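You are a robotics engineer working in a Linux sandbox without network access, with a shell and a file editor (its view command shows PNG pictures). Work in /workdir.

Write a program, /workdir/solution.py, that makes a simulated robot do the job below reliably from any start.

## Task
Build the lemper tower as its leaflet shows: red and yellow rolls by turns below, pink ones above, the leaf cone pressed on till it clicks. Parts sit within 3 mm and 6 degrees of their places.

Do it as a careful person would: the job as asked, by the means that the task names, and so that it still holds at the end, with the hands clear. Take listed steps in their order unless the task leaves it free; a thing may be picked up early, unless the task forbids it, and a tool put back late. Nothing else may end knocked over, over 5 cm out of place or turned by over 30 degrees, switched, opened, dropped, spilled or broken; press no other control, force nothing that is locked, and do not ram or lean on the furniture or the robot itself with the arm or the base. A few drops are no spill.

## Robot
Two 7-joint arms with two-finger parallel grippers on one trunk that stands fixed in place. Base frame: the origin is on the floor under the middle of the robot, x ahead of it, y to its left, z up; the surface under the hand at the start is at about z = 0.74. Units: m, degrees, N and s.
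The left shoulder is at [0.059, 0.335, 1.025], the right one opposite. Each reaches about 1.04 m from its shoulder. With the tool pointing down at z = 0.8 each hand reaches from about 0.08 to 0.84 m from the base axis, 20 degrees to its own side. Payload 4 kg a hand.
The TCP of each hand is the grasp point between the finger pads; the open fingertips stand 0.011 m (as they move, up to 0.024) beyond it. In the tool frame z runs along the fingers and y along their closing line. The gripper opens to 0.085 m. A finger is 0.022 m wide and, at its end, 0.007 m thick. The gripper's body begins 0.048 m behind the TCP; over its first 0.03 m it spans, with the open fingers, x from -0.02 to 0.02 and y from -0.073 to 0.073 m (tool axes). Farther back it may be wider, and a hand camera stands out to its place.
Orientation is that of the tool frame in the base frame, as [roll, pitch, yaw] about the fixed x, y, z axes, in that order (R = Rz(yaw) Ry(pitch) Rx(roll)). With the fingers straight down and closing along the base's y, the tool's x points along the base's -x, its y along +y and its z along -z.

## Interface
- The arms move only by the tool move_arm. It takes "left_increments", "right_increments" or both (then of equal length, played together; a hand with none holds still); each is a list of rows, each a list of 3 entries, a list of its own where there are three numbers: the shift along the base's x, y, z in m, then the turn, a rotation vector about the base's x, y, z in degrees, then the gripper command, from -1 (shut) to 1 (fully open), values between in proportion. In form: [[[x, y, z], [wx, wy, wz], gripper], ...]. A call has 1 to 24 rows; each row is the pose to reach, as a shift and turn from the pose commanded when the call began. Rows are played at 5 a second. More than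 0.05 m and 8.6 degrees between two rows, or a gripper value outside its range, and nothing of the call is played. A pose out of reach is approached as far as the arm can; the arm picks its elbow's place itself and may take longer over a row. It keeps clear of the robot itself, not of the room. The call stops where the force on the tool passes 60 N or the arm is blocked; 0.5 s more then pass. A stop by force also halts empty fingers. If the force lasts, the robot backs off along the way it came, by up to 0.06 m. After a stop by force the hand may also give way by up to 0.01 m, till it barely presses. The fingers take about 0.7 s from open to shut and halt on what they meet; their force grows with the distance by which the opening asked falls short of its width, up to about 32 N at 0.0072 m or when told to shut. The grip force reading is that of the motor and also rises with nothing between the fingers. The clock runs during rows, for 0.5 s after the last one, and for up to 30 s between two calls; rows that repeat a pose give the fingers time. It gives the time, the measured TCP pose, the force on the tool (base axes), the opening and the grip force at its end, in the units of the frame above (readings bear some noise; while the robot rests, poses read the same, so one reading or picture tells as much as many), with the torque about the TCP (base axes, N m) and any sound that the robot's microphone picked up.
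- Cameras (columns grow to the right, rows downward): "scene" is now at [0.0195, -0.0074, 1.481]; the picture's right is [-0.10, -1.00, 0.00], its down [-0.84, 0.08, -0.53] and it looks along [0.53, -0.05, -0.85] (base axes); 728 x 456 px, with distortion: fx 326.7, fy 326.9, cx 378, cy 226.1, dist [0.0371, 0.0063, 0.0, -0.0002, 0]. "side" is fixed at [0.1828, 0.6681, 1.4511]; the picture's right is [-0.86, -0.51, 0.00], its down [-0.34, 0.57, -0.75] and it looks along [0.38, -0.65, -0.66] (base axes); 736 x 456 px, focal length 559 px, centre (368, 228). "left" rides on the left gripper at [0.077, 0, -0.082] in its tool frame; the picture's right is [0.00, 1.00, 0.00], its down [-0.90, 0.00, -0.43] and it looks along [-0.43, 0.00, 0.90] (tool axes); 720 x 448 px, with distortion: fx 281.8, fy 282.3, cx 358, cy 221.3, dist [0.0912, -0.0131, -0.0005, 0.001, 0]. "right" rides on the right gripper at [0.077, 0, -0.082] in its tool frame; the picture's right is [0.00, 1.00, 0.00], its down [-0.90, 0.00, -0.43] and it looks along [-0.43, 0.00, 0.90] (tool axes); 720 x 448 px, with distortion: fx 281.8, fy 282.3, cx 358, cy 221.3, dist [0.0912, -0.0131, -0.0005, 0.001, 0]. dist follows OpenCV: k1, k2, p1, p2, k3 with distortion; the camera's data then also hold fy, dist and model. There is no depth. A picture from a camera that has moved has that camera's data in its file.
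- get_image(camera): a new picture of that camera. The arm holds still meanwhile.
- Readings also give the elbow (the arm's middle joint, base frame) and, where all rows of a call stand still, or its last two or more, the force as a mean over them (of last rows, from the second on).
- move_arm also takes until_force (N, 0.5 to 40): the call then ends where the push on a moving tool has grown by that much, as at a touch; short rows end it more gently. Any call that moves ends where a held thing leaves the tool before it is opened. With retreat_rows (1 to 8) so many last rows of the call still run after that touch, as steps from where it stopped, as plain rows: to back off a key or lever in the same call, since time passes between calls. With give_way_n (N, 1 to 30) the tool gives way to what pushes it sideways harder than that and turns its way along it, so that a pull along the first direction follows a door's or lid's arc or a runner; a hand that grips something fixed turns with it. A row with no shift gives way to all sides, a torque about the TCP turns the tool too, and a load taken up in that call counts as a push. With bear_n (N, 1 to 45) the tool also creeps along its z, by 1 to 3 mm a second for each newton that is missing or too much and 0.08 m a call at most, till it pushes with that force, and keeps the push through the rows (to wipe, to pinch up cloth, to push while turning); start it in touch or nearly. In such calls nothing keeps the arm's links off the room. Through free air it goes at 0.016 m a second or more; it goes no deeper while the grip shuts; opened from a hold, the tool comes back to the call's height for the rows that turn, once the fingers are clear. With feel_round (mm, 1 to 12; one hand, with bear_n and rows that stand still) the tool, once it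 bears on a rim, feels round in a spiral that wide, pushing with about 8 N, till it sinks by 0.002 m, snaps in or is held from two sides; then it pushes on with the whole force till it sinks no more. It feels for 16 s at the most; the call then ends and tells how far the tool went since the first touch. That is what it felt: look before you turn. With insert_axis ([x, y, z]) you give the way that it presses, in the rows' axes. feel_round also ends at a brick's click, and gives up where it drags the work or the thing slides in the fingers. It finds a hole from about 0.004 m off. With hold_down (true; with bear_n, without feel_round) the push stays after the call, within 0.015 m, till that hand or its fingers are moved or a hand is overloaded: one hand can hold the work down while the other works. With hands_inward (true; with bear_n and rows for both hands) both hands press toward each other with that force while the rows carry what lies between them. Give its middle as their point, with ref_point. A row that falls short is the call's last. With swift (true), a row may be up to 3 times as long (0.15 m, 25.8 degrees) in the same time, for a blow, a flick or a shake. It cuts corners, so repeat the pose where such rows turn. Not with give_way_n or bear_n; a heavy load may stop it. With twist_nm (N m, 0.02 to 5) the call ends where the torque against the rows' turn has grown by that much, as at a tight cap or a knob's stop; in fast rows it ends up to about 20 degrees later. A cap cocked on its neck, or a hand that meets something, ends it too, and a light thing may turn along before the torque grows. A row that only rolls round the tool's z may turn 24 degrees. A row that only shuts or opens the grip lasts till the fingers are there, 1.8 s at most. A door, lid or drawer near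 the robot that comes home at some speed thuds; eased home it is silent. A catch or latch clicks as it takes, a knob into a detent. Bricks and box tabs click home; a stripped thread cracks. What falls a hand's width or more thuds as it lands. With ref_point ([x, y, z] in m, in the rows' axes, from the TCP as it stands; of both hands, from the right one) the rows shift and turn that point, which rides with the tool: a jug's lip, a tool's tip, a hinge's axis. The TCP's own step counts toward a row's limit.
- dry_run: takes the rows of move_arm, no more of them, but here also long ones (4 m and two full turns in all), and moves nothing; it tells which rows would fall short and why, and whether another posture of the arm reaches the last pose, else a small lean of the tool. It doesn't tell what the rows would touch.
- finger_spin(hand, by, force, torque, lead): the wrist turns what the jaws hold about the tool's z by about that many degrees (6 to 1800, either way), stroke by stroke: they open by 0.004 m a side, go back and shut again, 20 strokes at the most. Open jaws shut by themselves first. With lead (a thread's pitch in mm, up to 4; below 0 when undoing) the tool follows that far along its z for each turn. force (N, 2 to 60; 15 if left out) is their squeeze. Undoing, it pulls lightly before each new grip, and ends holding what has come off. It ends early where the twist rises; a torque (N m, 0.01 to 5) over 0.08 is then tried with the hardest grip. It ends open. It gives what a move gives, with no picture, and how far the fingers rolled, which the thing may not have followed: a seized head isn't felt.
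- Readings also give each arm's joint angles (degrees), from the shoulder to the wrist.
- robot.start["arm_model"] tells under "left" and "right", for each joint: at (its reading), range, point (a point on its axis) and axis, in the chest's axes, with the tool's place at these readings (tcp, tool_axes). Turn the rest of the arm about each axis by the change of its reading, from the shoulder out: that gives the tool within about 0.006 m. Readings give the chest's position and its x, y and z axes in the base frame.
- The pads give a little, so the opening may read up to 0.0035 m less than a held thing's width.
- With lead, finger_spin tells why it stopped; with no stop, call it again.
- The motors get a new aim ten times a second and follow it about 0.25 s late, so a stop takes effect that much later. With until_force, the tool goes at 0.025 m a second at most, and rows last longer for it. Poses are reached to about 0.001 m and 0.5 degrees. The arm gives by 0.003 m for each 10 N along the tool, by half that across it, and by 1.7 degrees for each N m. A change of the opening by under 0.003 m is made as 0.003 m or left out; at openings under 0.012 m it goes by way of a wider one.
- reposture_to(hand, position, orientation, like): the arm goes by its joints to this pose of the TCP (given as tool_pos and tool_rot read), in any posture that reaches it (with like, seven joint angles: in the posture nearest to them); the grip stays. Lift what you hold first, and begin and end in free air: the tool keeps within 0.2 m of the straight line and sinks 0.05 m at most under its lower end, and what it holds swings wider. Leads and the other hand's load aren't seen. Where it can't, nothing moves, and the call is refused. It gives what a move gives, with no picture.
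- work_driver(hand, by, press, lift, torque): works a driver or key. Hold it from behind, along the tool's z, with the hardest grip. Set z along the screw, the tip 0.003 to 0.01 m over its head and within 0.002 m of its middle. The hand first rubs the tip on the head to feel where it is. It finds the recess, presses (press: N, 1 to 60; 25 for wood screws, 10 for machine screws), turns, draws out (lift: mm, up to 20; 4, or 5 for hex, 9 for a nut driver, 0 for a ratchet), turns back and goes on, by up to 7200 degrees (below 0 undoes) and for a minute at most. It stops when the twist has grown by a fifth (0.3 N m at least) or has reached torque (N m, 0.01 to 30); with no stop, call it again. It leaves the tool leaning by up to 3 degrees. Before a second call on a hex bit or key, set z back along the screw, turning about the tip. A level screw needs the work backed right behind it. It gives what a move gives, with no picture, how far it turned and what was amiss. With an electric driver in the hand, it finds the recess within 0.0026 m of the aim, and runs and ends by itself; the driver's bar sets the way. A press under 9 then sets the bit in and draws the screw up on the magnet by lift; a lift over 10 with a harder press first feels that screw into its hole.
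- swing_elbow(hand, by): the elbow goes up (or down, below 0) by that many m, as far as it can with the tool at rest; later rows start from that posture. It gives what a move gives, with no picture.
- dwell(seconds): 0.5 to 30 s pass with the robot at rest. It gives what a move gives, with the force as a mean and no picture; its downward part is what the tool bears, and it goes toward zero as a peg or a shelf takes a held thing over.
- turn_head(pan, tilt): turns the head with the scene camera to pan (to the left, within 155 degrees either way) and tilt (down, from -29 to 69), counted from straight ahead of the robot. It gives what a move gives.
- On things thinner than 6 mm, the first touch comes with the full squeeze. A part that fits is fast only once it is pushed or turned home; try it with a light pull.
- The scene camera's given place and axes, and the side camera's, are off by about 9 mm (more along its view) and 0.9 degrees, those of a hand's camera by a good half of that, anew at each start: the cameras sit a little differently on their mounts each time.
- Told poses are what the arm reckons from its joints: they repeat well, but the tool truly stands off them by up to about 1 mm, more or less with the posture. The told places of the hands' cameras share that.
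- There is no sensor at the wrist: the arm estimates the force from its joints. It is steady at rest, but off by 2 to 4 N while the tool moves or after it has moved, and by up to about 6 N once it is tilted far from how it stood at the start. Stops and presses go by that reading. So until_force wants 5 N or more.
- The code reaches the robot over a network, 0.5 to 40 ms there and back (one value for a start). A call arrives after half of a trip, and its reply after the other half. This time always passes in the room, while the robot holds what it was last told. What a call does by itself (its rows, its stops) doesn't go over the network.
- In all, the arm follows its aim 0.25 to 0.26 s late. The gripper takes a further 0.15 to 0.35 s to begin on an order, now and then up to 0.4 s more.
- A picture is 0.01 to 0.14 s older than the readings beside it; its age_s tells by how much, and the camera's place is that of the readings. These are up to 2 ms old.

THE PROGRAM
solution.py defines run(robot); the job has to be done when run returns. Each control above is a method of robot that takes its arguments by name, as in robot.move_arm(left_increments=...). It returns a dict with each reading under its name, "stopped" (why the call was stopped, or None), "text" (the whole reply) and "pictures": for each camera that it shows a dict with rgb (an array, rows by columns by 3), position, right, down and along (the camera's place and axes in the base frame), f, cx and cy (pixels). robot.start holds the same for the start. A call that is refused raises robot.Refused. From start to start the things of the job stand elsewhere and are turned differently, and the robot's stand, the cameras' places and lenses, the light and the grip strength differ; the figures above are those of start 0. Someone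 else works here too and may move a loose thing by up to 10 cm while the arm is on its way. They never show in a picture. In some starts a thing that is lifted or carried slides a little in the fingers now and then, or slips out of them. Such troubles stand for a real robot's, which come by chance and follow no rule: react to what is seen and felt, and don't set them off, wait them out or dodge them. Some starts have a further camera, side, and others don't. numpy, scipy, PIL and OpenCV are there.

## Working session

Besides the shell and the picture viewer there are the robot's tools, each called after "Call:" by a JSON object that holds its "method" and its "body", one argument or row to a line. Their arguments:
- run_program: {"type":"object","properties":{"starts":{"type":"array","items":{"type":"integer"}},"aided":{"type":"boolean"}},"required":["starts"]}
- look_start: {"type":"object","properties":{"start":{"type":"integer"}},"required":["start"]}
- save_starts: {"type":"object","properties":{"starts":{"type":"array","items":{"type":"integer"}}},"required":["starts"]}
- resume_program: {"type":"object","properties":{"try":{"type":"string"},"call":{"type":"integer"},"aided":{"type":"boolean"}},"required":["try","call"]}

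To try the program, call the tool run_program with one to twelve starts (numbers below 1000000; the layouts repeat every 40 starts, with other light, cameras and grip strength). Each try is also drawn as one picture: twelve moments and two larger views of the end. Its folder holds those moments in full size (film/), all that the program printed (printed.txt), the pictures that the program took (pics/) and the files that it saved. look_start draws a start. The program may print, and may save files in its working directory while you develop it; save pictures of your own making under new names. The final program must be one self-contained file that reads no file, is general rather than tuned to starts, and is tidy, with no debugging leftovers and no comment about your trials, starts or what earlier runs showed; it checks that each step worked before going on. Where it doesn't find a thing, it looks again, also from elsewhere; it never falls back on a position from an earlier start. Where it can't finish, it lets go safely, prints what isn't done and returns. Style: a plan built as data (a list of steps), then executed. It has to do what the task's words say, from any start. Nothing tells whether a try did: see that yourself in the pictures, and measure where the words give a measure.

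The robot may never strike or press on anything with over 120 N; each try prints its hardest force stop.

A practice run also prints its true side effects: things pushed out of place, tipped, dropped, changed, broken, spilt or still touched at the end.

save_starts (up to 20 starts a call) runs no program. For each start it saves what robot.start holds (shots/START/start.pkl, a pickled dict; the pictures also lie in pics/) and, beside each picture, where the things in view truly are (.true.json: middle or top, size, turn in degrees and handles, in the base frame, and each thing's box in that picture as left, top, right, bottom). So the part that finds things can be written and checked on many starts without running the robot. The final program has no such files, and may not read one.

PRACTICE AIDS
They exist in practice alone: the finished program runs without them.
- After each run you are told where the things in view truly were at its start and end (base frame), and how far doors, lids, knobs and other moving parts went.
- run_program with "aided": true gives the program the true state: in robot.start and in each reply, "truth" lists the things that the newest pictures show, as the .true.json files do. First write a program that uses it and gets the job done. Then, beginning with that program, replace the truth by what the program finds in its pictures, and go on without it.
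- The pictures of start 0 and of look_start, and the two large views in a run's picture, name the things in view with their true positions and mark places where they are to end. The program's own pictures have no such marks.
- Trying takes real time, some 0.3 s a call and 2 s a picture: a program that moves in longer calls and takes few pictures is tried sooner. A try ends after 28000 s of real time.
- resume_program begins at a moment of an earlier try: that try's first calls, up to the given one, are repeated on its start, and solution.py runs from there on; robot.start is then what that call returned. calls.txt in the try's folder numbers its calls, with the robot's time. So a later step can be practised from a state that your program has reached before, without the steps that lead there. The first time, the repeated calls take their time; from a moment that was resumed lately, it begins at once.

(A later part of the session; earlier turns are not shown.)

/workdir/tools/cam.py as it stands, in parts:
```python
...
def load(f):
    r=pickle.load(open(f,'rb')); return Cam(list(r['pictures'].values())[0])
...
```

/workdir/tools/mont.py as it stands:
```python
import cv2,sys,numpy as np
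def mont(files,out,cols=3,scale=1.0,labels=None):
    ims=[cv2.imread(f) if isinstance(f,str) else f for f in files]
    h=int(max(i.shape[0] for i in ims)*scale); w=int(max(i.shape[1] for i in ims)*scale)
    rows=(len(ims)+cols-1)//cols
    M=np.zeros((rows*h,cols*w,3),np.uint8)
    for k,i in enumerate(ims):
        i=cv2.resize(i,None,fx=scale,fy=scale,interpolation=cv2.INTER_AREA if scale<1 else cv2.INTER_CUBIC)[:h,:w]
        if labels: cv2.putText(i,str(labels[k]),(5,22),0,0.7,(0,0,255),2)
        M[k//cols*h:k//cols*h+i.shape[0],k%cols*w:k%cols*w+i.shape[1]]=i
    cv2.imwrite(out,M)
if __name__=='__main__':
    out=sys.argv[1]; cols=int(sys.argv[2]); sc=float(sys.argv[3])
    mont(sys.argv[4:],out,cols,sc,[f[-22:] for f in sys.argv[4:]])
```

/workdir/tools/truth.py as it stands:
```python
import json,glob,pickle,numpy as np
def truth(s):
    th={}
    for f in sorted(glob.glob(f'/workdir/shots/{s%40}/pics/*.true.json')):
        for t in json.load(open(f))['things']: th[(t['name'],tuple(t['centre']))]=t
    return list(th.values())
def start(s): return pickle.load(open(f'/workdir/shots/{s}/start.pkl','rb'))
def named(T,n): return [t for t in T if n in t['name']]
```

View /workdir/view/a.png

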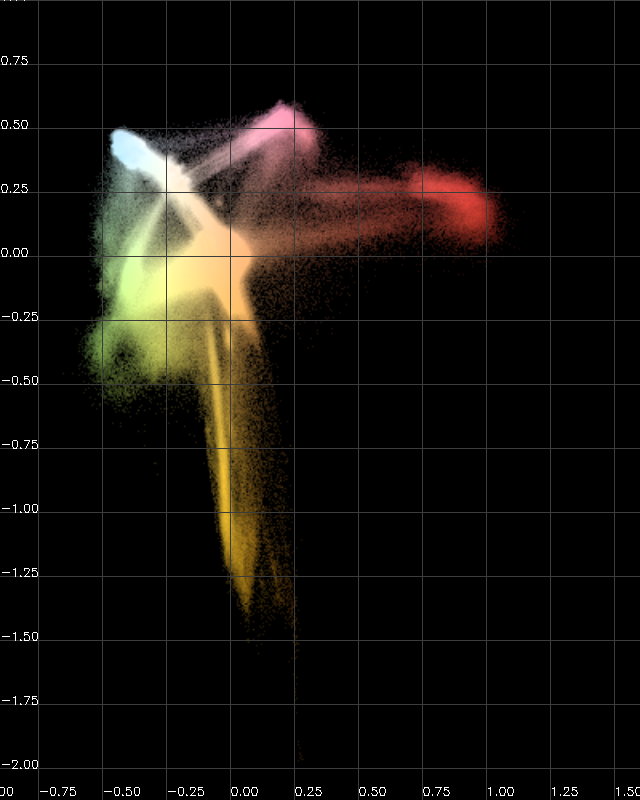

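```bash
cd /workdir
mkdir -p src; cat > src/10_head.py <<'E'
"""Builds the lemper tower: red and yellow rolls by turns on the base, the spacer, the upper
tier, pink rolls over the yellow ones, and the leaf cone pressed on till it clicks.

The parts are found by fitting their known shapes to the hand cameras' pictures. Lengths are in
metres, angles in degrees, and poses are 4 x 4 matrices in the robot's base frame.
"""
from collections import namedtuple
from dataclasses import dataclass, field
from itertools import product

import cv2
import numpy as np
from scipy import ndimage
from scipy.spatial.transform import Rotation

TABLE_Z = 0.740
BOARD_Z = 0.749
BOARD_SIZE = (0.245, 0.860)
WORK_AREA = ((0.10, 1.00), (-0.84, 0.84))

X, Y, Z = np.eye(3)


class Trouble(Exception):
    """An attempt went wrong; the step may be tried again."""


# ---------------------------------------------------------------------------------- geometry

def unit(v):
    return v / np.maximum(np.linalg.norm(v, axis=-1, keepdims=True), 1e-12)


def pose(position=(0, 0, 0), rotation=np.eye(3)):
    matrix = np.eye(4)
    matrix[:3, :3], matrix[:3, 3] = rotation, position
    return matrix


def turn(axis, degrees):
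    return pose(rotation=cv2.Rodrigues(np.asarray(axis, float) * np.radians(degrees))[0])


def twist(step):
    """The pose for a shift and a rotation vector in radians."""
    return pose(step[:3], cv2.Rodrigues(np.array(step[3:], float))[0])


def inverse(p):
    return pose(-p[:3, :3].T @ p[:3, 3], p[:3, :3].T)


def apply(p, points):
    return np.asarray(points) @ p[:3, :3].T + p[:3, 3]


def shifted(p, shift):
    return pose(shift) @ p


def turned(p, axis, degrees, pivot=None):
    """The pose turned about an axis of the base frame through the pivot (its own origin)."""
    pivot = p[:3, 3] if pivot is None else np.asarray(pivot)
    return pose(pivot) @ turn(axis, degrees) @ pose(-pivot) @ p


def rotvec(start, end):
    """The turn from one pose to another, in base axes and degrees."""
    return Rotation.from_matrix(end[:3, :3] @ start[:3, :3].T).as_rotvec(degrees=True)


def distance(a, b):
    return float(np.linalg.norm(a[:3, 3] - b[:3, 3]))


def angle(u, v):
    return float(np.degrees(np.arccos(np.clip(unit(u) @ unit(v), -1, 1))))


def tilt(p):
    return angle(p[:3, 2], Z)


def heading(v):
    return float(np.degrees(np.arctan2(v[1], v[0])))


def wrap(degrees, period=360):
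    return (degrees + period / 2) % period - period / 2


def ramp(value, low, high):
    return np.clip((value - low) / (high - low), 0, 1)


def spokes(count):
    a = (np.arange(count) + 0.5) * 2 * np.pi / count
    return np.c_[np.cos(a), np.sin(a), np.zeros(count)]


def box_points(low, high, step):
    """Points on the faces of a box."""
    axes = [np.linspace(a, b, max(2, int(np.ceil((b - a) / step)) + 1)) for a, b in zip(low, high)]
    grid = np.stack(np.meshgrid(*axes), -1).reshape(-1, 3)
    return grid[(np.isclose(grid, low) | np.isclose(grid, high)).any(1)]


def behind_boxes(eye, points, boxes):
    """Which points a box, given by two corners, hides from the eye."""
    boxes = np.asarray(boxes)
    rays = points - eye
    rays = np.where(np.abs(rays) < 1e-9, 1e-9, rays)
    t = (boxes[:, :, None, :] - eye) / rays
    near, far = t.min(1).max(-1), t.max(1).min(-1)
    return ((near < far) & (near < 1) & (far > 0)).any(0)


def gripper_boxes(opening):
    """The hand's outline as boxes in the tool frame; the first two are the finger pads."""
    half = opening / 2
    tip = np.interp(opening, [0, 0.025, 0.046, 0.065, 0.085], [0.024, 0.0235, 0.0215, 0.0175, 0.011])
    finger = [((-0.011, half, tip - 0.0375), (0.011, half + 0.0075, tip)),
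              ((-0.014, half + 0.002, tip - 0.045), (0.014, half + 0.016, tip - 0.031)),
              ((-0.019, half - 0.002, tip - 0.060), (0.019, half + 0.031, tip - 0.040)),
              ((-0.020, 0.0, -0.095), (0.020, 0.073, -0.048))]
    boxes = []
    for (x0, y0, z0), (x1, y1, z1) in finger:
        boxes += [((x0, y0, z0), (x1, y1, z1)), ((x0, -y1, z0), (x1, -y0, z1))]
    return np.array(boxes + [((-0.054, -0.018, -0.120), (-0.030, 0.018, -0.084)),
                             ((-0.038, -0.038, -0.150), (0.038, 0.038, -0.097)),
                             ((0.062, -0.015, -0.115), (0.099, 0.015, -0.083)),
                             ((0.0, -0.046, -0.175), (0.086, 0.046, -0.146)),
                             ((-0.046, -0.046, -0.360), (0.046, 0.046, -0.150))])


E
cat > src/20_view.py <<'E'
# ---------------------------------------------------------------------------------- pictures

COLOURS = ("table", "wood", "bamboo", "green", "red", "yellow", "pink", "white", "dark")
TABLE, WOOD, BAMBOO, GREEN, RED, YELLOW, PINK, WHITE, DARK = range(len(COLOURS))
WOOD_CHROMA = np.array([0.25, -0.40])
TABLE_CHROMA = np.array([-0.155, 0.03])


def log_colours(rgb):
    """ln(R/G), ln(B/G) and ln(G) of each pixel."""
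    red, green, blue = np.log(cv2.GaussianBlur(rgb, (0, 0), 0.7) + 6).transpose(2, 0, 1)
    return red - green, blue - green, green


class Camera:
    """What is learnt about one camera: how it sits on its mount, and its colour cast."""

    def __init__(self):
        self.mount = np.eye(4)
        self.counts = np.zeros((200, 200))

    def cast(self, a, b, light):
        """The chroma shift that puts the board's and the table's colours where they belong."""
        lit = light > 4.0
        self.counts += np.histogram2d(a[lit], b[lit], 200, [(-1, 1)] * 2)[0]
        density = np.sqrt(ndimage.gaussian_filter(self.counts, 1.5))
        shifts = np.mgrid[-15:16, -15:16].reshape(2, -1).T
        wood, table = (density[tuple((shifts + np.floor(c * 100 + 100).astype(int)).T)]
                       for c in (WOOD_CHROMA, TABLE_CHROMA))
        return shifts[np.argmax(wood * table)] / 100

    def classify(self, rgb):
        """How much each pixel looks like each of COLOURS, from 0 to 1."""
        a, b, light = log_colours(rgb)
        da, db = self.cast(a, b, light) + WOOD_CHROMA
        a, b = a - da, b - db
        table = ramp(np.hypot(a + 0.41, b - 0.42), 0.15, 0.09) * ramp(light, 3.6, 4.0)
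        brown = ramp(np.abs(b + 0.03), 0.30, 0.20) * ramp(light, 3.4, 3.8)
        maps = [table,
                brown * ramp(a, -0.085, -0.045) * ramp(a, 0.25, 0.15),
                brown * ramp(a, -0.045, -0.085) * ramp(a, -0.30, -0.22),
                ramp(a, -0.17, -0.29) * ramp(b + a, -0.02, -0.16),
                ramp(a, 0.35, 0.55),
                ramp(b, -0.35, -0.6) * ramp(a, -0.26, -0.16),
                ramp(a + b, 0.25, 0.45) * ramp(b, 0.2, 0.33) * ramp(a, 0.55, 0.40),
                ramp(np.hypot(a + 0.2, b - 0.27), 0.22, 0.12) * ramp(light, 4.5, 4.9),
                ramp(light, 4.4, 3.9)]
        return np.stack(maps, -1).astype(np.float32)


class View:
    """A picture, its camera's place and, for a hand's camera, the hand that is in the way."""

    def __init__(self, picture, camera, tool=None, opening=0.085):
        self.camera, self.tool, self.opening = camera, tool, opening
        axes = np.array([picture["right"], picture["down"], picture["along"]], float).T
        self.told = pose(picture["position"], Rotation.from_matrix(axes).as_matrix())
        self.focal = np.array([picture["f"], picture.get("fy", picture["f"])])
        self.centre = np.array([picture["cx"], picture["cy"]])
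        self.dist = np.array(picture.get("dist", np.zeros(5)), float)
        rgb = picture["rgb"].astype(np.float32)
        self.size = np.array(rgb.shape[1::-1])
        self.rgb = cv2.GaussianBlur(rgb, (0, 0), 0.6)
        self.maps = (camera.classify(rgb) * 255).astype(np.uint8)

    @property
    def pose(self):
        return self.told @ self.camera.mount

    @property
    def eye(self):
        return self.pose[:3, 3]

    def pixels(self, local):
        """The pixels of points that are given in the camera's own frame."""
        xy = local[..., :2] / np.maximum(local[..., 2:], 1e-3)
        x, y = xy[..., 0], xy[..., 1]
        k1, k2, p1, p2, k3 = self.dist
        r = np.minimum(x * x + y * y, 3.0)
        gain = 1 + r * (k1 + r * (k2 + r * k3))
        bent = np.stack([x * gain + 2 * p1 * x * y + p2 * (r + 2 * x * x),
                         y * gain + 2 * p2 * x * y + p1 * (r + 2 * y * y)], -1)
        return bent * self.focal + self.centre

    def project(self, points):
        return self.pixels(apply(inverse(self.pose), points))

    def on_level(self, pixels, z):
        """Where the rays of these pixels meet the level z."""
        matrix = np.array([[self.focal[0], 0, self.centre[0]], [0, self.focal[1], self.centre[1]], [0, 0, 1]])
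        xy = cv2.undistortPoints(np.array(pixels, float).reshape(-1, 1, 2), matrix, self.dist).reshape(-1, 2)
        rays = np.c_[xy, np.ones(len(xy))] @ self.pose[:3, :3].T
        return self.eye + rays * ((z - self.eye[2]) / np.minimum(rays[:, 2], -1e-3))[:, None]

    def inside(self, pixels, border=3):
        return ((pixels > border) & (pixels < self.size - 1 - border)).all(-1)

    def colour(self, pixels, which):
        """How much the pixels look like the colour, or each like its own colour."""
        at = np.clip(np.rint(pixels), 0, self.size - 1).astype(int)
        return self.maps[at[..., 1], at[..., 0], which] / 255

    def sees(self, points, others=(), margin=0.002):
        """Which points lie in the picture and behind neither the hand nor one of the things."""
        seen = self.inside(self.project(points))
        screens = [(thing.pose, thing.shape.screens) for thing in others]
        if self.tool is not None:
            screens.append((self.tool, gripper_boxes(self.opening)[:8] + [[-margin], [margin]]))
        for place, boxes in screens:
            back = inverse(place)
            seen &= ~behind_boxes(apply(back, self.eye), apply(back, points), boxes)
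        return seen


E
cat > build.sh <<'E'
#!/bin/bash
cd /workdir
cat src/[0-9]*.py > main.py
if [ "$1" = dbg ]; then cat main.py tools/debug_tail.py > solution.py; elif [ "$1" = final ]; then cp main.py solution.py; fi
E
chmod +x build.sh; ./build.sh
cat > tools/dev.py <<'E'
import sys,pickle,numpy as np,cv2
sys.path[:0]=['/workdir','/workdir/tools']
import main as M
from main import *
from mont import mont
from truth import *
np.set_printoptions(precision=4,suppress=True,linewidth=200)
CAM_IN_TOOL=pose([0.077,0,-0.082],np.array([[0,1,0],[-0.9021,0,-0.4315],[-0.4315,0,0.9021]]).T)
PAL=np.array([(90,160,255),(120,70,30),(230,220,130),(0,200,0),(255,0,0),(255,200,0),(255,100,255),(255,255,255),(0,0,0)],float)
def classpic(v): 
    m=v.maps[...,:8]/255.; return np.clip(m@PAL[:8],0,255).astype(np.uint8)[...,::-1].copy()
def bgr(v): return np.clip(v.rgb,0,255).astype(np.uint8)[...,::-1].copy()
def mkview(pic,cam,hand=True,opening=0.085):
    v=View(pic,cam,None,opening)
    if hand: v.tool=v.told@inverse(CAM_IN_TOOL)
    return v
def pk(f,cam):
    r=pickle.load(open(f,'rb')); return mkview(list(r['pictures'].values())[0],cam)
E
python3 - <<'E'
import sys; sys.path.insert(0,'tools')
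from dev import *
ims=[]
for s,c in [(22,'right'),(18,'right'),(16,'left'),(13,'scene')]:
    v=mkview(start(s)['pictures'][c],Camera(),c!='scene'); ims+=[bgr(v),classpic(v)]
cr=Camera(); pk('runs/003_start0/tier0.pkl',cr); cl=Camera(); pk('runs/003_start0/base0.pkl',cl)
for n,c in (('sp0',cr),('roll0',cl)):
    v=pk(f'runs/003_start0/{n}.pkl',c); ims+=[bgr(v),classpic(v)]
mont(ims,'view/a.png',4,0.65)
import glob
for f in sorted(glob.glob('runs/004_start0/R*.pkl'))[::2]:
    r=pickle.load(open(f,'rb')); p=list(r['pictures'].values())[0]; a,b,l=log_colours(p['rgb'].astype(np.float32)); print(f[-12:],Camera().cast(a,b,l),np.median(l),end='; ')
E
```

```text
0/Rbase0.pkl [-0.03  0.03] 4.960047; 0/Rbase2.pkl [-0.03  0.03] 5.0160513; 0/Rbase4.pkl [-0.03  0.03] 4.934456; 0/Rcone0.pkl [-0.03  0.03] 5.088911; 0/Rcone2.pkl [-0.03  0.03] 5.042142; rt0/Rsp0.pkl [-0.03  0.01] 5.0841837; rt0/Rsp2.pkl [-0.03  0.01] 5.0763617; 0/Rtier1.pkl [-0.03  0.02] 4.9199824; 0/Rtier3.pkl [-0.03  0.02] 4.9727316; 
```

View /workdir/view/a.png

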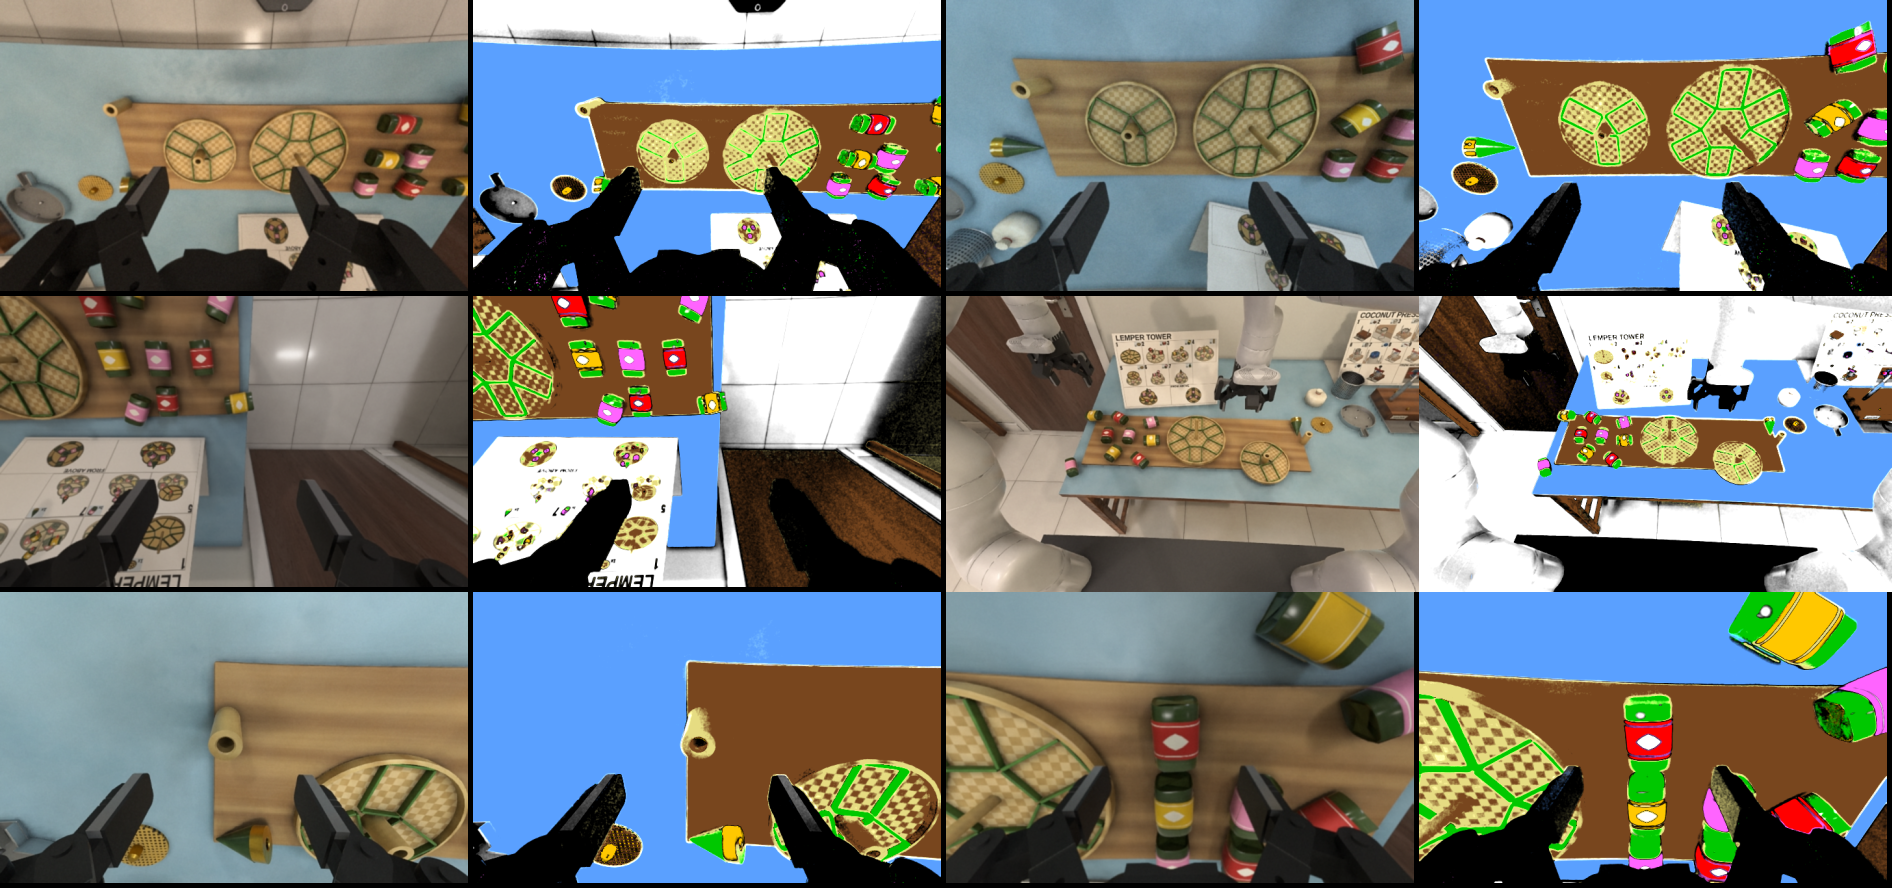

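```bash
cd /workdir; cat > src/30_shapes.py <<'E'
# ------------------------------------------------------------------------------------ shapes

ANY = -1
Edges = namedtuple("Edges", "points along outward inner outer")
Skin = namedtuple("Skin", "points normals colours")


def edges(points, along, outward, inner, outer=ANY, keep=slice(None)):
    """Samples of a visible edge, with the colours on its inner and its outer side."""
    count = len(points)
    return Edges(points[keep], *(np.broadcast_to(v, (count, 3))[keep] for v in (along, outward)),
                 *(np.broadcast_to(c, count)[keep] for c in (inner, outer)))


def joined(parts):
    return type(parts[0])(*(np.concatenate(column) for column in zip(*parts)))


def facing(eye, points, normals):
    return (unit(eye - points) * normals).sum(-1)


def bore_edges(eye, radius, z, side):
    """The dark mouth of a bore in an end face that looks along side * Z."""
    out = spokes(20)
    points = out * radius + z * Z
    return edges(points, np.cross(Z, out), out, DARK, keep=facing(eye, points, side * Z) > 0.4)


def lathe(profile, step):
    """Evenly spread points and normals on a solid of revolution; profile lists (radius, z)."""
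    points, normals = [], []
    for (r0, z0), (r1, z1) in zip(profile, profile[1:]):
        length = np.hypot(r1 - r0, z1 - z0)
        rings = max(1, round(length / step))
        for t in (np.arange(rings) + 0.5) / rings:
            radius = r0 + t * (r1 - r0)
            out = spokes(max(3, round(2 * np.pi * radius * length / rings / step ** 2)))
            points.append(out * radius + (z0 + t * (z1 - z0)) * Z)
            normals.append((out * (z1 - z0) - (r1 - r0) * Z) / length)
    return np.concatenate(points), np.concatenate(normals)


class Convex:
    """A convex part: corners span it, paint() colours it, marks() are the edges drawn on it."""
    step = 0.004

    def outline(self, eye):
        ahead = unit(self.corners.mean(0) - eye)
        across = np.linalg.svd(ahead[None])[2][1:]
        rays = self.corners - eye
        flat = rays @ across.T / (rays @ ahead)[:, None]
        loop = self.corners[cv2.convexHull(flat.astype(np.float32), returnPoints=False)[:, 0]]
        steps = np.roll(loop, -1, 0) - loop
        lengths = np.linalg.norm(steps - np.outer(steps @ ahead, ahead), axis=1)
        run = np.r_[0, np.cumsum(lengths)]
        at = np.arange(0.001, run[-1], 0.0025)
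        k = np.searchsorted(run, at) - 1
        points = loop[k] + steps[k] * ((at - run[k]) / lengths[k])[:, None]
        outward = unit(np.cross(steps[k], points - eye))
        outward *= np.sign(((points - self.corners.mean(0)) * outward).sum(1))[:, None]
        return edges(points, unit(steps[k]), outward, self.paint(points))

    def edges(self, eye):
        return joined([self.outline(eye), *self.marks(eye)])

    def visible(self, eye):
        """How much of its area each point of the skin shows to the eye."""
        return np.maximum(facing(eye, self.skin.points, self.skin.normals) - 0.15, 0)


class Roll(Convex):
    """A roll lies along its y; the diamond on its band looks along its z."""
    width, length, height = 0.038, 0.060, 0.034
    squareness, band, diamond = 3.5, 0.016, (0.010, 0.007)
    leaf, shoulder, end, end_scale = 0.97, 0.026, 0.030, 0.8

    def __init__(self, colour):
        self.colour = self.cue = colour
        ring, _ = self.section(40)
        rings = ((self.band, 1), (self.shoulder, self.leaf), (self.end, self.end_scale))
        self.corners = np.concatenate([ring * scale + side * y * Y for y, scale in rings for side in (1, -1)])
        ring, normals = self.section(30)
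        points = [ring + y * Y for y in np.arange(-0.026, 0.027, self.step)]
        normals = [normals] * len(points)
        for side in (1, -1):
            cap = np.array([(x, side * 0.029, z) for x, z in product(np.arange(-0.014, 0.015, self.step),
                                                                     np.arange(-0.012, 0.013, self.step))])
            points.append(cap)
            normals.append(np.tile(side * Y, (len(cap), 1)))
        points = np.concatenate(points)
        self.skin = Skin(points, np.concatenate(normals), self.paint(points))
        half = np.array([self.width, self.length, self.height]) / 2
        self.screens = np.array([(-half * s, half * s) for s in ((1, 1, 0.7), (0.7, 1, 1))])
        self.rests = [turn(Y, a) for a in (0, 90, 180, 270)] + [turn(X, 90)]

    def section(self, count):
        """Evenly spaced points round the band, with their normals."""
        half = np.array([self.width / 2, 1, self.height / 2])
        out = spokes(360)[:, [0, 2, 1]]
        out /= ((np.abs(out) ** self.squareness).sum(1) ** (1 / self.squareness))[:, None]
        run = np.cumsum(np.linalg.norm((np.roll(out, -1, 0) - out) * half, axis=1))
        out = out[np.searchsorted(run, (np.arange(count) + 0.5) / count * run[-1])]
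        return out * half, unit(np.sign(out) * np.abs(out) ** (self.squareness - 1) / half)

    def paint(self, points):
        x, y, z = points.T
        diamond = (np.abs(x) / self.diamond[0] + np.abs(y) / self.diamond[1] < 1) & (z > 0)
        return np.where(np.abs(y) > self.band, GREEN, np.where(diamond, WHITE, self.colour))

    def marks(self, eye):
        ring, normals = self.section(48)
        for side in (1, -1):
            points = ring + side * self.band * Y
            yield edges(points, np.cross(Y, normals), side * Y, self.colour, GREEN,
                        facing(eye, points, normals) > 0.3)
        t = np.linspace(0.2, 0.8, 4)[:, None]
        for sx, sy in product((1, -1), repeat=2):
            a, b = sx * self.diamond[0] * X, sy * self.diamond[1] * Y
            points = a + t * (b - a)
            across = np.abs(points[:, 0]) / (self.width / 2)
            points[:, 2] = self.height / 2 * (1 - across ** self.squareness) ** (1 / self.squareness)
            yield edges(points, unit(b - a), unit(a + b), WHITE, self.colour, facing(eye, points, Z) > 0.35)


class Spacer(Convex):
    """A tube along its z, about its middle."""
    radius, length, bore = 0.0125, 0.058, 0.0064
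    cue, step = BAMBOO, 0.003

    def __init__(self):
        r, h = self.radius, self.length / 2
        self.corners = np.concatenate([spokes(36) * r + z * Z for z in (-h, h)])
        points, normals = lathe([(0, -h), (r, -h), (r, h), (0, h)], self.step)
        self.skin = Skin(points, normals, self.paint(points))
        self.screens = np.array([((-0.011, -0.011, -h), (0.011, 0.011, h))])
        self.rests = [np.eye(4), turn(Y, 90)]

    def paint(self, points):
        return np.where(np.hypot(points[:, 0], points[:, 1]) < self.bore, DARK, BAMBOO)

    def marks(self, eye):
        out = spokes(32)
        for side in (1, -1):
            z = side * self.length / 2
            points = out * self.radius + z * Z
            yield bore_edges(eye, self.bore, z, side)
            yield edges(points, np.cross(Z, out), out, BAMBOO,
                        keep=(facing(eye, points, side * Z) > 0.3) & (facing(eye, points, out) > 0.1))


class Cone(Convex):
    """The leaf cone stands on its gold collar, its tip along its z."""
    radius, collar, leaf, length, tip, bore = 0.0195, 0.018, 0.0205, 0.075, 0.0005, 0.0062
    cue = GREEN

    def __init__(self):
        profile = [(self.radius, 0), (self.leaf, self.collar), (self.tip, self.length)]
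        self.corners = np.concatenate([spokes(48) * r + z * Z for r, z in profile])
        points, normals = lathe([(0, 0), *profile], self.step)
        self.skin = Skin(points, normals, self.paint(points))
        self.screens = np.array([((-r, -r, 0), (r, r, z)) for r, z in ((0.017, 0.027), (0.009, 0.05))])
        slope = np.degrees(np.arctan2(self.leaf - self.tip, self.length - self.collar))
        self.rests = [np.eye(4), turn(Y, 90), turn(Y, 90 + slope)]

    def paint(self, points):
        gold = np.where(np.hypot(points[:, 0], points[:, 1]) < self.bore, DARK, YELLOW)
        return np.where(points[:, 2] < self.collar - 1e-5, gold, GREEN)

    def marks(self, eye):
        out = spokes(48)
        points = out * self.leaf + self.collar * Z
        yield edges(points, np.cross(Z, out), -Z, GREEN, YELLOW, facing(eye, points, out) > 0.3)
        yield bore_edges(eye, self.bore, 0, -1)


class Tray:
    """A round tray with fenced pockets about a post. Its first pocket lies along its x."""
    cue, step = GREEN, 0.004
    floor, fence, wall, half_width, half_length = 0.006, 0.014, 0.003, 0.0225, 0.0335

    def __init__(self):
        x0, x1, y = self.reach - self.half_length, self.reach + self.half_length, self.half_width
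        long, short = np.arange(x0 + 0.005, x1 - 0.005, self.step), np.arange(-0.016, 0.0161, self.step)
        walls = [(np.outer(long, X) + side * y * Y, Y) for side in (1, -1)]
        walls += [(np.outer(short, Y) + x * X, X) for x in (x0, x1)]
        turns = [turn(Z, k * 360 / self.pockets) for k in range(self.pockets)]
        self.lines = np.concatenate([apply(t, line) for t in turns for line, _ in walls])
        self.across = np.concatenate([np.tile(apply(t, a), (len(line), 1)) for t in turns for line, a in walls])
        r = self.post_radius
        self.screens = np.array([((-r, -r, 0), (r, r, self.post_top))])
        self.corners = np.concatenate([spokes(48) * self.radius + z * Z for z in (0, self.rim)])
        self.rests = [np.eye(4)]
        beside = np.concatenate([self.lines + side * 0.009 * self.across for side in (1, -1)])
        beside = beside[np.abs(np.linalg.norm(beside, axis=1) - self.radius / 2 - 0.005) < self.radius / 2 - 0.015]
        points = np.r_[self.lines + (self.floor + self.fence) / 2 * Z, beside[::2] + self.floor * Z]
        colours = np.where(np.arange(len(points)) < len(self.lines), GREEN, BAMBOO)
        self.skin = Skin(points, np.tile(Z, (len(points), 1)), colours)

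    def visible(self, eye):
        return ~behind_boxes(eye, self.skin.points, self.screens) * 1.0

    def edges(self, eye):
        parts = []
        for side in (1, -1):
            outward = side * self.across
            points = self.lines + outward * self.wall / 2
            points[:, 2] = np.where(facing(eye, points, outward) > 0, self.floor, self.fence)
            rays = eye - points
            at_rim = points + rays * ((self.rim - points[:, 2]) / rays[:, 2])[:, None]
            clear = np.hypot(*(at_rim + 0.002 * outward)[:, :2].T) < self.radius - 0.006
            parts.append(edges(points, np.cross(Z, outward), outward, GREEN,
                               keep=clear & ~behind_boxes(eye, points, self.screens)))
        return joined(parts)

    def seat(self, k):
        """The pose of a roll in pocket k."""
        return turn(Z, k * 360 / self.pockets) @ pose((self.reach, 0, self.floor + Roll.height / 2)) @ turn(Z, 90)


class Base(Tray):
    pockets, radius, rim, reach, post_radius, post_top = 6, 0.1175, 0.016, 0.073, 0.006, 0.134


class Tier(Tray):
    pockets, radius, rim, reach, post_radius, post_top = 3, 0.090, 0.016, 0.049, 0.0125, 0.048


E
cat > src/40_fit.py <<'E'
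# ----------------------------------------------------------------------------- fitting shapes

def find_edges(view, shape, place, reach, others):
    """Looks across each expected edge, up to reach pixels, for the edge in the picture.

    Returns the shape's points, the edges' normals in the picture, the pixels found, their weights.
    """
    found = shape.edges(apply(inverse(place), view.eye))
    found = Edges(*(column[view.sees(apply(place, found.points), others)] for column in found))
    if not len(found.points):
        return found.points, np.zeros((0, 2)), np.zeros((0, 2)), np.zeros(0)
    pixels, ahead, out = (view.project(apply(place, found.points + 1e-4 * v))
                          for v in (0, found.along, found.outward))
    normals = unit(ahead - pixels)[:, ::-1] * (1, -1)
    normals *= np.sign(((out - pixels) * normals).sum(1))[:, None]
    offsets = np.arange(-np.ceil(reach) - 3, np.ceil(reach) + 3.1, 0.5)
    line = (pixels[:, None] + offsets[:, None] * normals[:, None]).astype(np.float32)
    rgb = cv2.remap(view.rgb, line[..., 0], line[..., 1], cv2.INTER_CUBIC, borderMode=cv2.BORDER_REPLICATE)

    def at(values, k):
        return values[:, 6 + k:values.shape[1] - 6 + k]

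    def contrast(k):
        return np.linalg.norm(at(rgb, k + 1) - at(rgb, k - 1), axis=-1)

    inner = view.colour(line, found.inner[:, None])
    outer = np.where(found.outer[:, None] == ANY, 1 - inner, view.colour(line, found.outer[:, None]))
    likely = (np.maximum.reduce([at(inner, k) for k in (-2, -3, -5)])
              * np.maximum.reduce([at(outer, k) for k in (3, 5)]))
    likely = np.maximum(likely, np.where(found.inner == BAMBOO, 0.5, 0.0)[:, None])
    before, here, after = contrast(-1), contrast(0), contrast(1)
    offsets = offsets[6:-6]
    strength = likely * ramp(here, 2, 14) * ((here >= before) & (here > after))
    best = np.arange(len(pixels)), np.argmax(strength * here ** 0.3 * np.exp(-(offsets / reach) ** 2), 1)
    bend = np.minimum(before - 2 * here + after, -1e-6)[best]
    offset = offsets[best[1]] + np.clip(0.25 * (before - after)[best] / bend, -0.5, 0.5)
    return found.points, normals, pixels + offset[:, None] * normals, strength[best]


def edge_slopes(view, place, points, normals):
    """How the edges move in the picture as the thing, and as the camera, shifts and turns."""
    to_camera = inverse(view.pose)
    world = apply(place, points)
    local = apply(to_camera, world)
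    pixels = view.pixels(local)
    slope = np.stack([((view.pixels(local + 1e-5 * a) - pixels) * normals).sum(1) for a in (X, Y, Z)], 1) / 1e-5
    outer = slope @ to_camera[:3, :3]
    return pixels, np.c_[outer, np.cross(world - place[:3, 3], outer)], -np.c_[slope, np.cross(local, slope)]


def fit(shape, guess, views, give, frame=np.eye(4), others=(), reaches=(6, 4, 3, 2, 1.5, 1.5), camera=None):
    """Moves the guessed pose till the shape's edges lie on those in the views.

    give tells how far the guess may be off: three shifts and three turns along the frame's axes.
    With a camera, its mount is fitted too. Returns the pose and the share of the edges found.
    """
    axes = np.kron(np.eye(2), frame[:3, :3])
    give = np.r_[give[:3], np.radians(give[3:]), [0.006] * 3, [0.012] * 3]
    free = slice(12 if camera else 6)
    place, share = guess, 0.0
    for reach in reaches:
        matches = [(view, *find_edges(view, shape, place, reach, others)) for view in views]
        for _ in range(2):
            rows, gaps, weights = [], [], []
            for view, points, normals, targets, strength in matches:
                pixels, own, mount = edge_slopes(view, place, points, normals)
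                rows.append(np.c_[own @ axes, mount][:, free])
                gaps.append(((targets - pixels) * normals).sum(1))
                weights.append(strength)
            rows, gaps, weights = (np.concatenate(v) for v in (rows, gaps, weights))
            if len(gaps) < 12:
                return guess, 0.0
            share = float(np.mean((weights > 0.15) * np.exp(-(gaps / 1.2) ** 2)))
            weights = weights / (1 + (gaps / (0.35 * reach)) ** 2) ** 2 / 2
            off = np.r_[place[:3, 3] - guess[:3, 3], np.radians(rotvec(guess, place))] @ axes
            if camera:
                off = np.r_[off, camera.mount[:3, 3], np.radians(rotvec(np.eye(4), camera.mount))]
            step = np.linalg.solve(rows.T @ (rows * weights[:, None]) + np.diag(give[free] ** -2.0),
                                   rows.T @ (weights * gaps) - off / give[free] ** 2)
            move = twist(axes @ step[:6])
            place = pose(place[:3, 3] + move[:3, 3], move[:3, :3] @ place[:3, :3])
            if camera:
                camera.mount = camera.mount @ twist(step[6:])
    return place, share


E
./build.sh
cat >> tools/dev.py <<'E'
def draw(v,shape,place,sc=4,pad=12,reach=2,others=(),box=None):
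    pts,n,t,w=find_edges(v,shape,place,reach,others); uv=v.project(apply(place,pts))
    allp=v.project(apply(place,shape.corners))
    x0,y0=np.maximum(allp.min(0)-pad,0).astype(int); x1,y1=np.minimum(allp.max(0)+pad,v.size).astype(int)
    if x1<=x0 or y1<=y0: return np.zeros((10,10,3),np.uint8)
    if box: sc=box/max(x1-x0,y1-y0)
    im=cv2.resize(bgr(v)[y0:y1,x0:x1],None,fx=sc,fy=sc,interpolation=cv2.INTER_CUBIC)
    f=lambda p:tuple(((p-[x0,y0]+0.5)*sc*16).astype(int))
    for a,b,c in zip(uv,t,w):
        if c>0.15: cv2.line(im,f(a),f(b),(255,0,0),1,cv2.LINE_AA,4)
        cv2.circle(im,f(a),20,(255,255,0) if c>0.15 else (0,0,255),-1,cv2.LINE_AA,4)
    return im
def fit_dims(mk,cls,names,groups,iters=3,reach=2,verbose=True):
    """groups: list of [place, views, give]; refines class attributes `names` of cls"""
    from scipy.optimize import least_squares
    from scipy.spatial import cKDTree
    def get(n): return getattr(cls,n[0])[n[1]] if isinstance(n,tuple) else getattr(cls,n)
    def put(n,v):
        if isinstance(n,tuple): l=list(getattr(cls,n[0])); l[n[1]]=v; setattr(cls,n[0],tuple(l))
        else: setattr(cls,n,v)
    for it in range(iters):
        sh=mk(); data=[]
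        for gi,g in enumerate(groups):
            for v in g[1]:
                p,n,t,w=find_edges(v,sh,g[0],reach,()); k=w>0.15; data.append((gi,v,n[k],t[k],w[k]))
        x0=np.array([get(n) for n in names]); sc=np.where(x0>0.5,x0*0.05,0.0005)
        P0=[g[0].copy() for g in groups]
        def place(x,gi):
            d=x[len(names)+6*gi:][:6]*np.r_[[5e-4]*3,[0.01]*3]*(np.array(groups[gi][2])>0); m=twist(d); return pose(P0[gi][:3,3]+m[:3,3],m[:3,:3]@P0[gi][:3,:3])
        def res(x):
            for n,v in zip(names,x0+x[:len(names)]*sc): put(n,float(v))
            sh=mk(); out=[x*0.05]
            for gi,v,n,t,w in data:
                P=place(x,gi); e=sh.edges(apply(inverse(P),v.eye)); uv,a,o=(v.project(apply(P,e.points+1e-4*q)) for q in (0,e.along,e.outward))
                nn=unit(a-uv)[:,::-1]*(1,-1); nn*=np.sign(((o-uv)*nn).sum(1))[:,None]
                _,j=cKDTree(np.c_[uv,nn*6]).query(np.c_[t,n*6]); out.append(np.sqrt(w)*((t-uv[j])*nn[j]).sum(1))
            return np.concatenate(out)
        x=np.zeros(len(names)+6*len(groups))
        for k in range(3):
            r=res(x); J=np.stack([np.clip(res(x+0.2*e)-res(x-0.2*e),-1,1)/0.4 for e in np.eye(len(x))],1); W=1/(1+(r/0.6)**2)
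            x-=np.linalg.solve(J.T@(J*W[:,None])+1e-3*np.eye(len(x)),J.T@(W*r))
        r=res(x)
        for gi,g in enumerate(groups): g[0]=place(x,gi)
    if verbose: print(cls.__name__,{n:round(get(n),5) for n in names},'med|r|',np.median(abs(r)).round(3))
def rpy(p): return Rotation.from_matrix(p[:3,:3]).as_euler('xyz',degrees=True).round(2)
E
cat > tools/dims1.py <<'E'
import sys; sys.path.insert(0,'tools')
from dev import *
import glob
cl,cr=Camera(),Camera()
A='runs/003_start0/';B='runs/004_start0/'
VL=[pk(f,cl) for f in [A+'base0.pkl',A+'base1.pkl']+sorted(glob.glob(B+'Lbase*.pkl'))]
VR=[pk(f,cr) for f in sorted(glob.glob(B+'Rbase*.pkl'))]
P=pose([0.472,-0.09,0.749])@turn(Z,-2)
def cal(V,c,g,give=(.01,.01,.01,.01,.01,3)):
    p,s=fit(Base(),g,V,give,reaches=(12,10,8,6,4,3,2,2,1.5),camera=c); print(p[:3,3],rpy(p),round(s,2),c.mount[:3,3]*1000,rpy(c.mount)); return p
pl=cal(VL,cl,P); pr=cal(VR,cr,P)
for it in range(4):
    G=[[pl,VL,(1,1,1,0,0,1)],[pr,VR,(1,1,1,0,0,1)]]
    fit_dims(Base,Base,['floor','wall','half_width','half_length','reach'],G,1,reach=3)
    pl=cal(VL,cl,G[0][0]); pr=cal(VR,cr,G[1][0])
pickle.dump((cl.mount,cr.mount),open('view/mount0.pkl','wb'))
for v in VL+VR:
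    p,s=fit(Base(),pl,[v],(.01,.01,.01,.01,.01,3)); print((p[:3,3]-pl[:3,3])*1000,round(s,2),end=' | ')
mont([draw(v,Base(),p,box=600) for v,p in ((VL[0],pl),(VL[1],pl),(VR[1],pr))],'view/a.png',3,1)
E
python3 tools/dims1.py
```

```text
[ 0.4727 -0.0892  0.7556] [ 0.   -0.   -2.16] 0.67 [ 3.7159  3.3878 -1.6638] [0.11 0.06 0.33]
[ 0.4723 -0.0905  0.756 ] [ 0.   0.  -1.8] 0.78 [ 4.1845  2.0793 10.9512] [ 0.35  0.38 -0.6 ]
Base {'floor': 0.00748, 'wall': 0.00305, 'half_width': 0.02254, 'half_length': 0.03351, 'reach': 0.07319} med|r| 0.408
[ 0.4728 -0.0893  0.7542] [ 0.   -0.   -2.28] 0.71 [ 4.1678  3.8067 -2.7428] [ 0.17 -0.01  0.45]
[ 0.4722 -0.0904  0.7542] [ 0.    0.   -1.72] 0.86 [ 4.2518  1.0635 10.3304] [ 0.14  0.4  -0.7 ]
Base {'floor': 0.00862, 'wall': 0.00314, 'half_width': 0.02262, 'half_length': 0.03351, 'reach': 0.07334} med|r| 0.342
[ 0.4728 -0.0893  0.7533] [ 0.   -0.   -2.28] 0.75 [ 4.1984  3.1772 -3.327 ] [ 0.03 -0.01  0.46]
[ 0.4722 -0.0904  0.7534] [ 0.   0.  -1.7] 0.89 [ 4.5165  0.6334 10.0884] [ 0.06  0.35 -0.73]
Base {'floor': 0.00893, 'wall': 0.00319, 'half_width': 0.02267, 'half_length': 0.03356, 'reach': 0.07347} med|r| 0.329
[ 0.4728 -0.0893  0.7531] [ 0.   -0.   -2.28] 0.77 [ 4.1222  3.0097 -3.7233] [0.   0.01 0.46]
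[ 0.4722 -0.0904  0.7532] [-0.    0.   -1.74] 0.89 [4.6699 0.6088 9.6637] [ 0.05  0.32 -0.69]
Base {'floor': 0.00899, 'wall': 0.00321, 'half_width': 0.02271, 'half_length': 0.03361, 'reach': 0.07359} med|r| 0.322
[ 0.4728 -0.0893  0.753 ] [ 0.   -0.   -2.27] 0.77 [ 4.0154  2.9098 -4.0969] [-0.02  0.04  0.45]
[ 0.4722 -0.0904  0.7532] [-0.    0.   -1.75] 0.89 [4.7362 0.5459 9.299 ] [ 0.04  0.3  -0.68]
[-0.003  -0.4414  0.2999] 0.82 | [-0.2989 -0.4918  0.8156] 0.83 | [-0.0553  0.0349  0.479 ] 0.8 | [-0.1574 -0.048   0.6669] 0.86 | [-0.7369  0.0894  0.2568] 0.81 | [0.3635 0.3173 0.8069] 0.81 | [ 0.0356  0.3486 -0.3135] 0.78 | [-0.2112  0.0079  0.2254] 0.8 | [-0.2026  0.0877  0.2281] 0.8 | [-0.0625 -0.0485 -0.0279] 0.77 | [-0.5254  0.543   0.9549] 0.84 | [-0.6314 -0.7003  0.3671] 0.9 | [-0.9097 -1.0877  0.3709] 0.89 | [-0.4171 -1.3009  0.166 ] 0.93 | [-0.7096 -1.1317  0.2492] 0.92 | [-0.6009 -0.886   0.355 ] 0.91 | [-0.4066 -1.1934  0.5988] 0.9 | 
```

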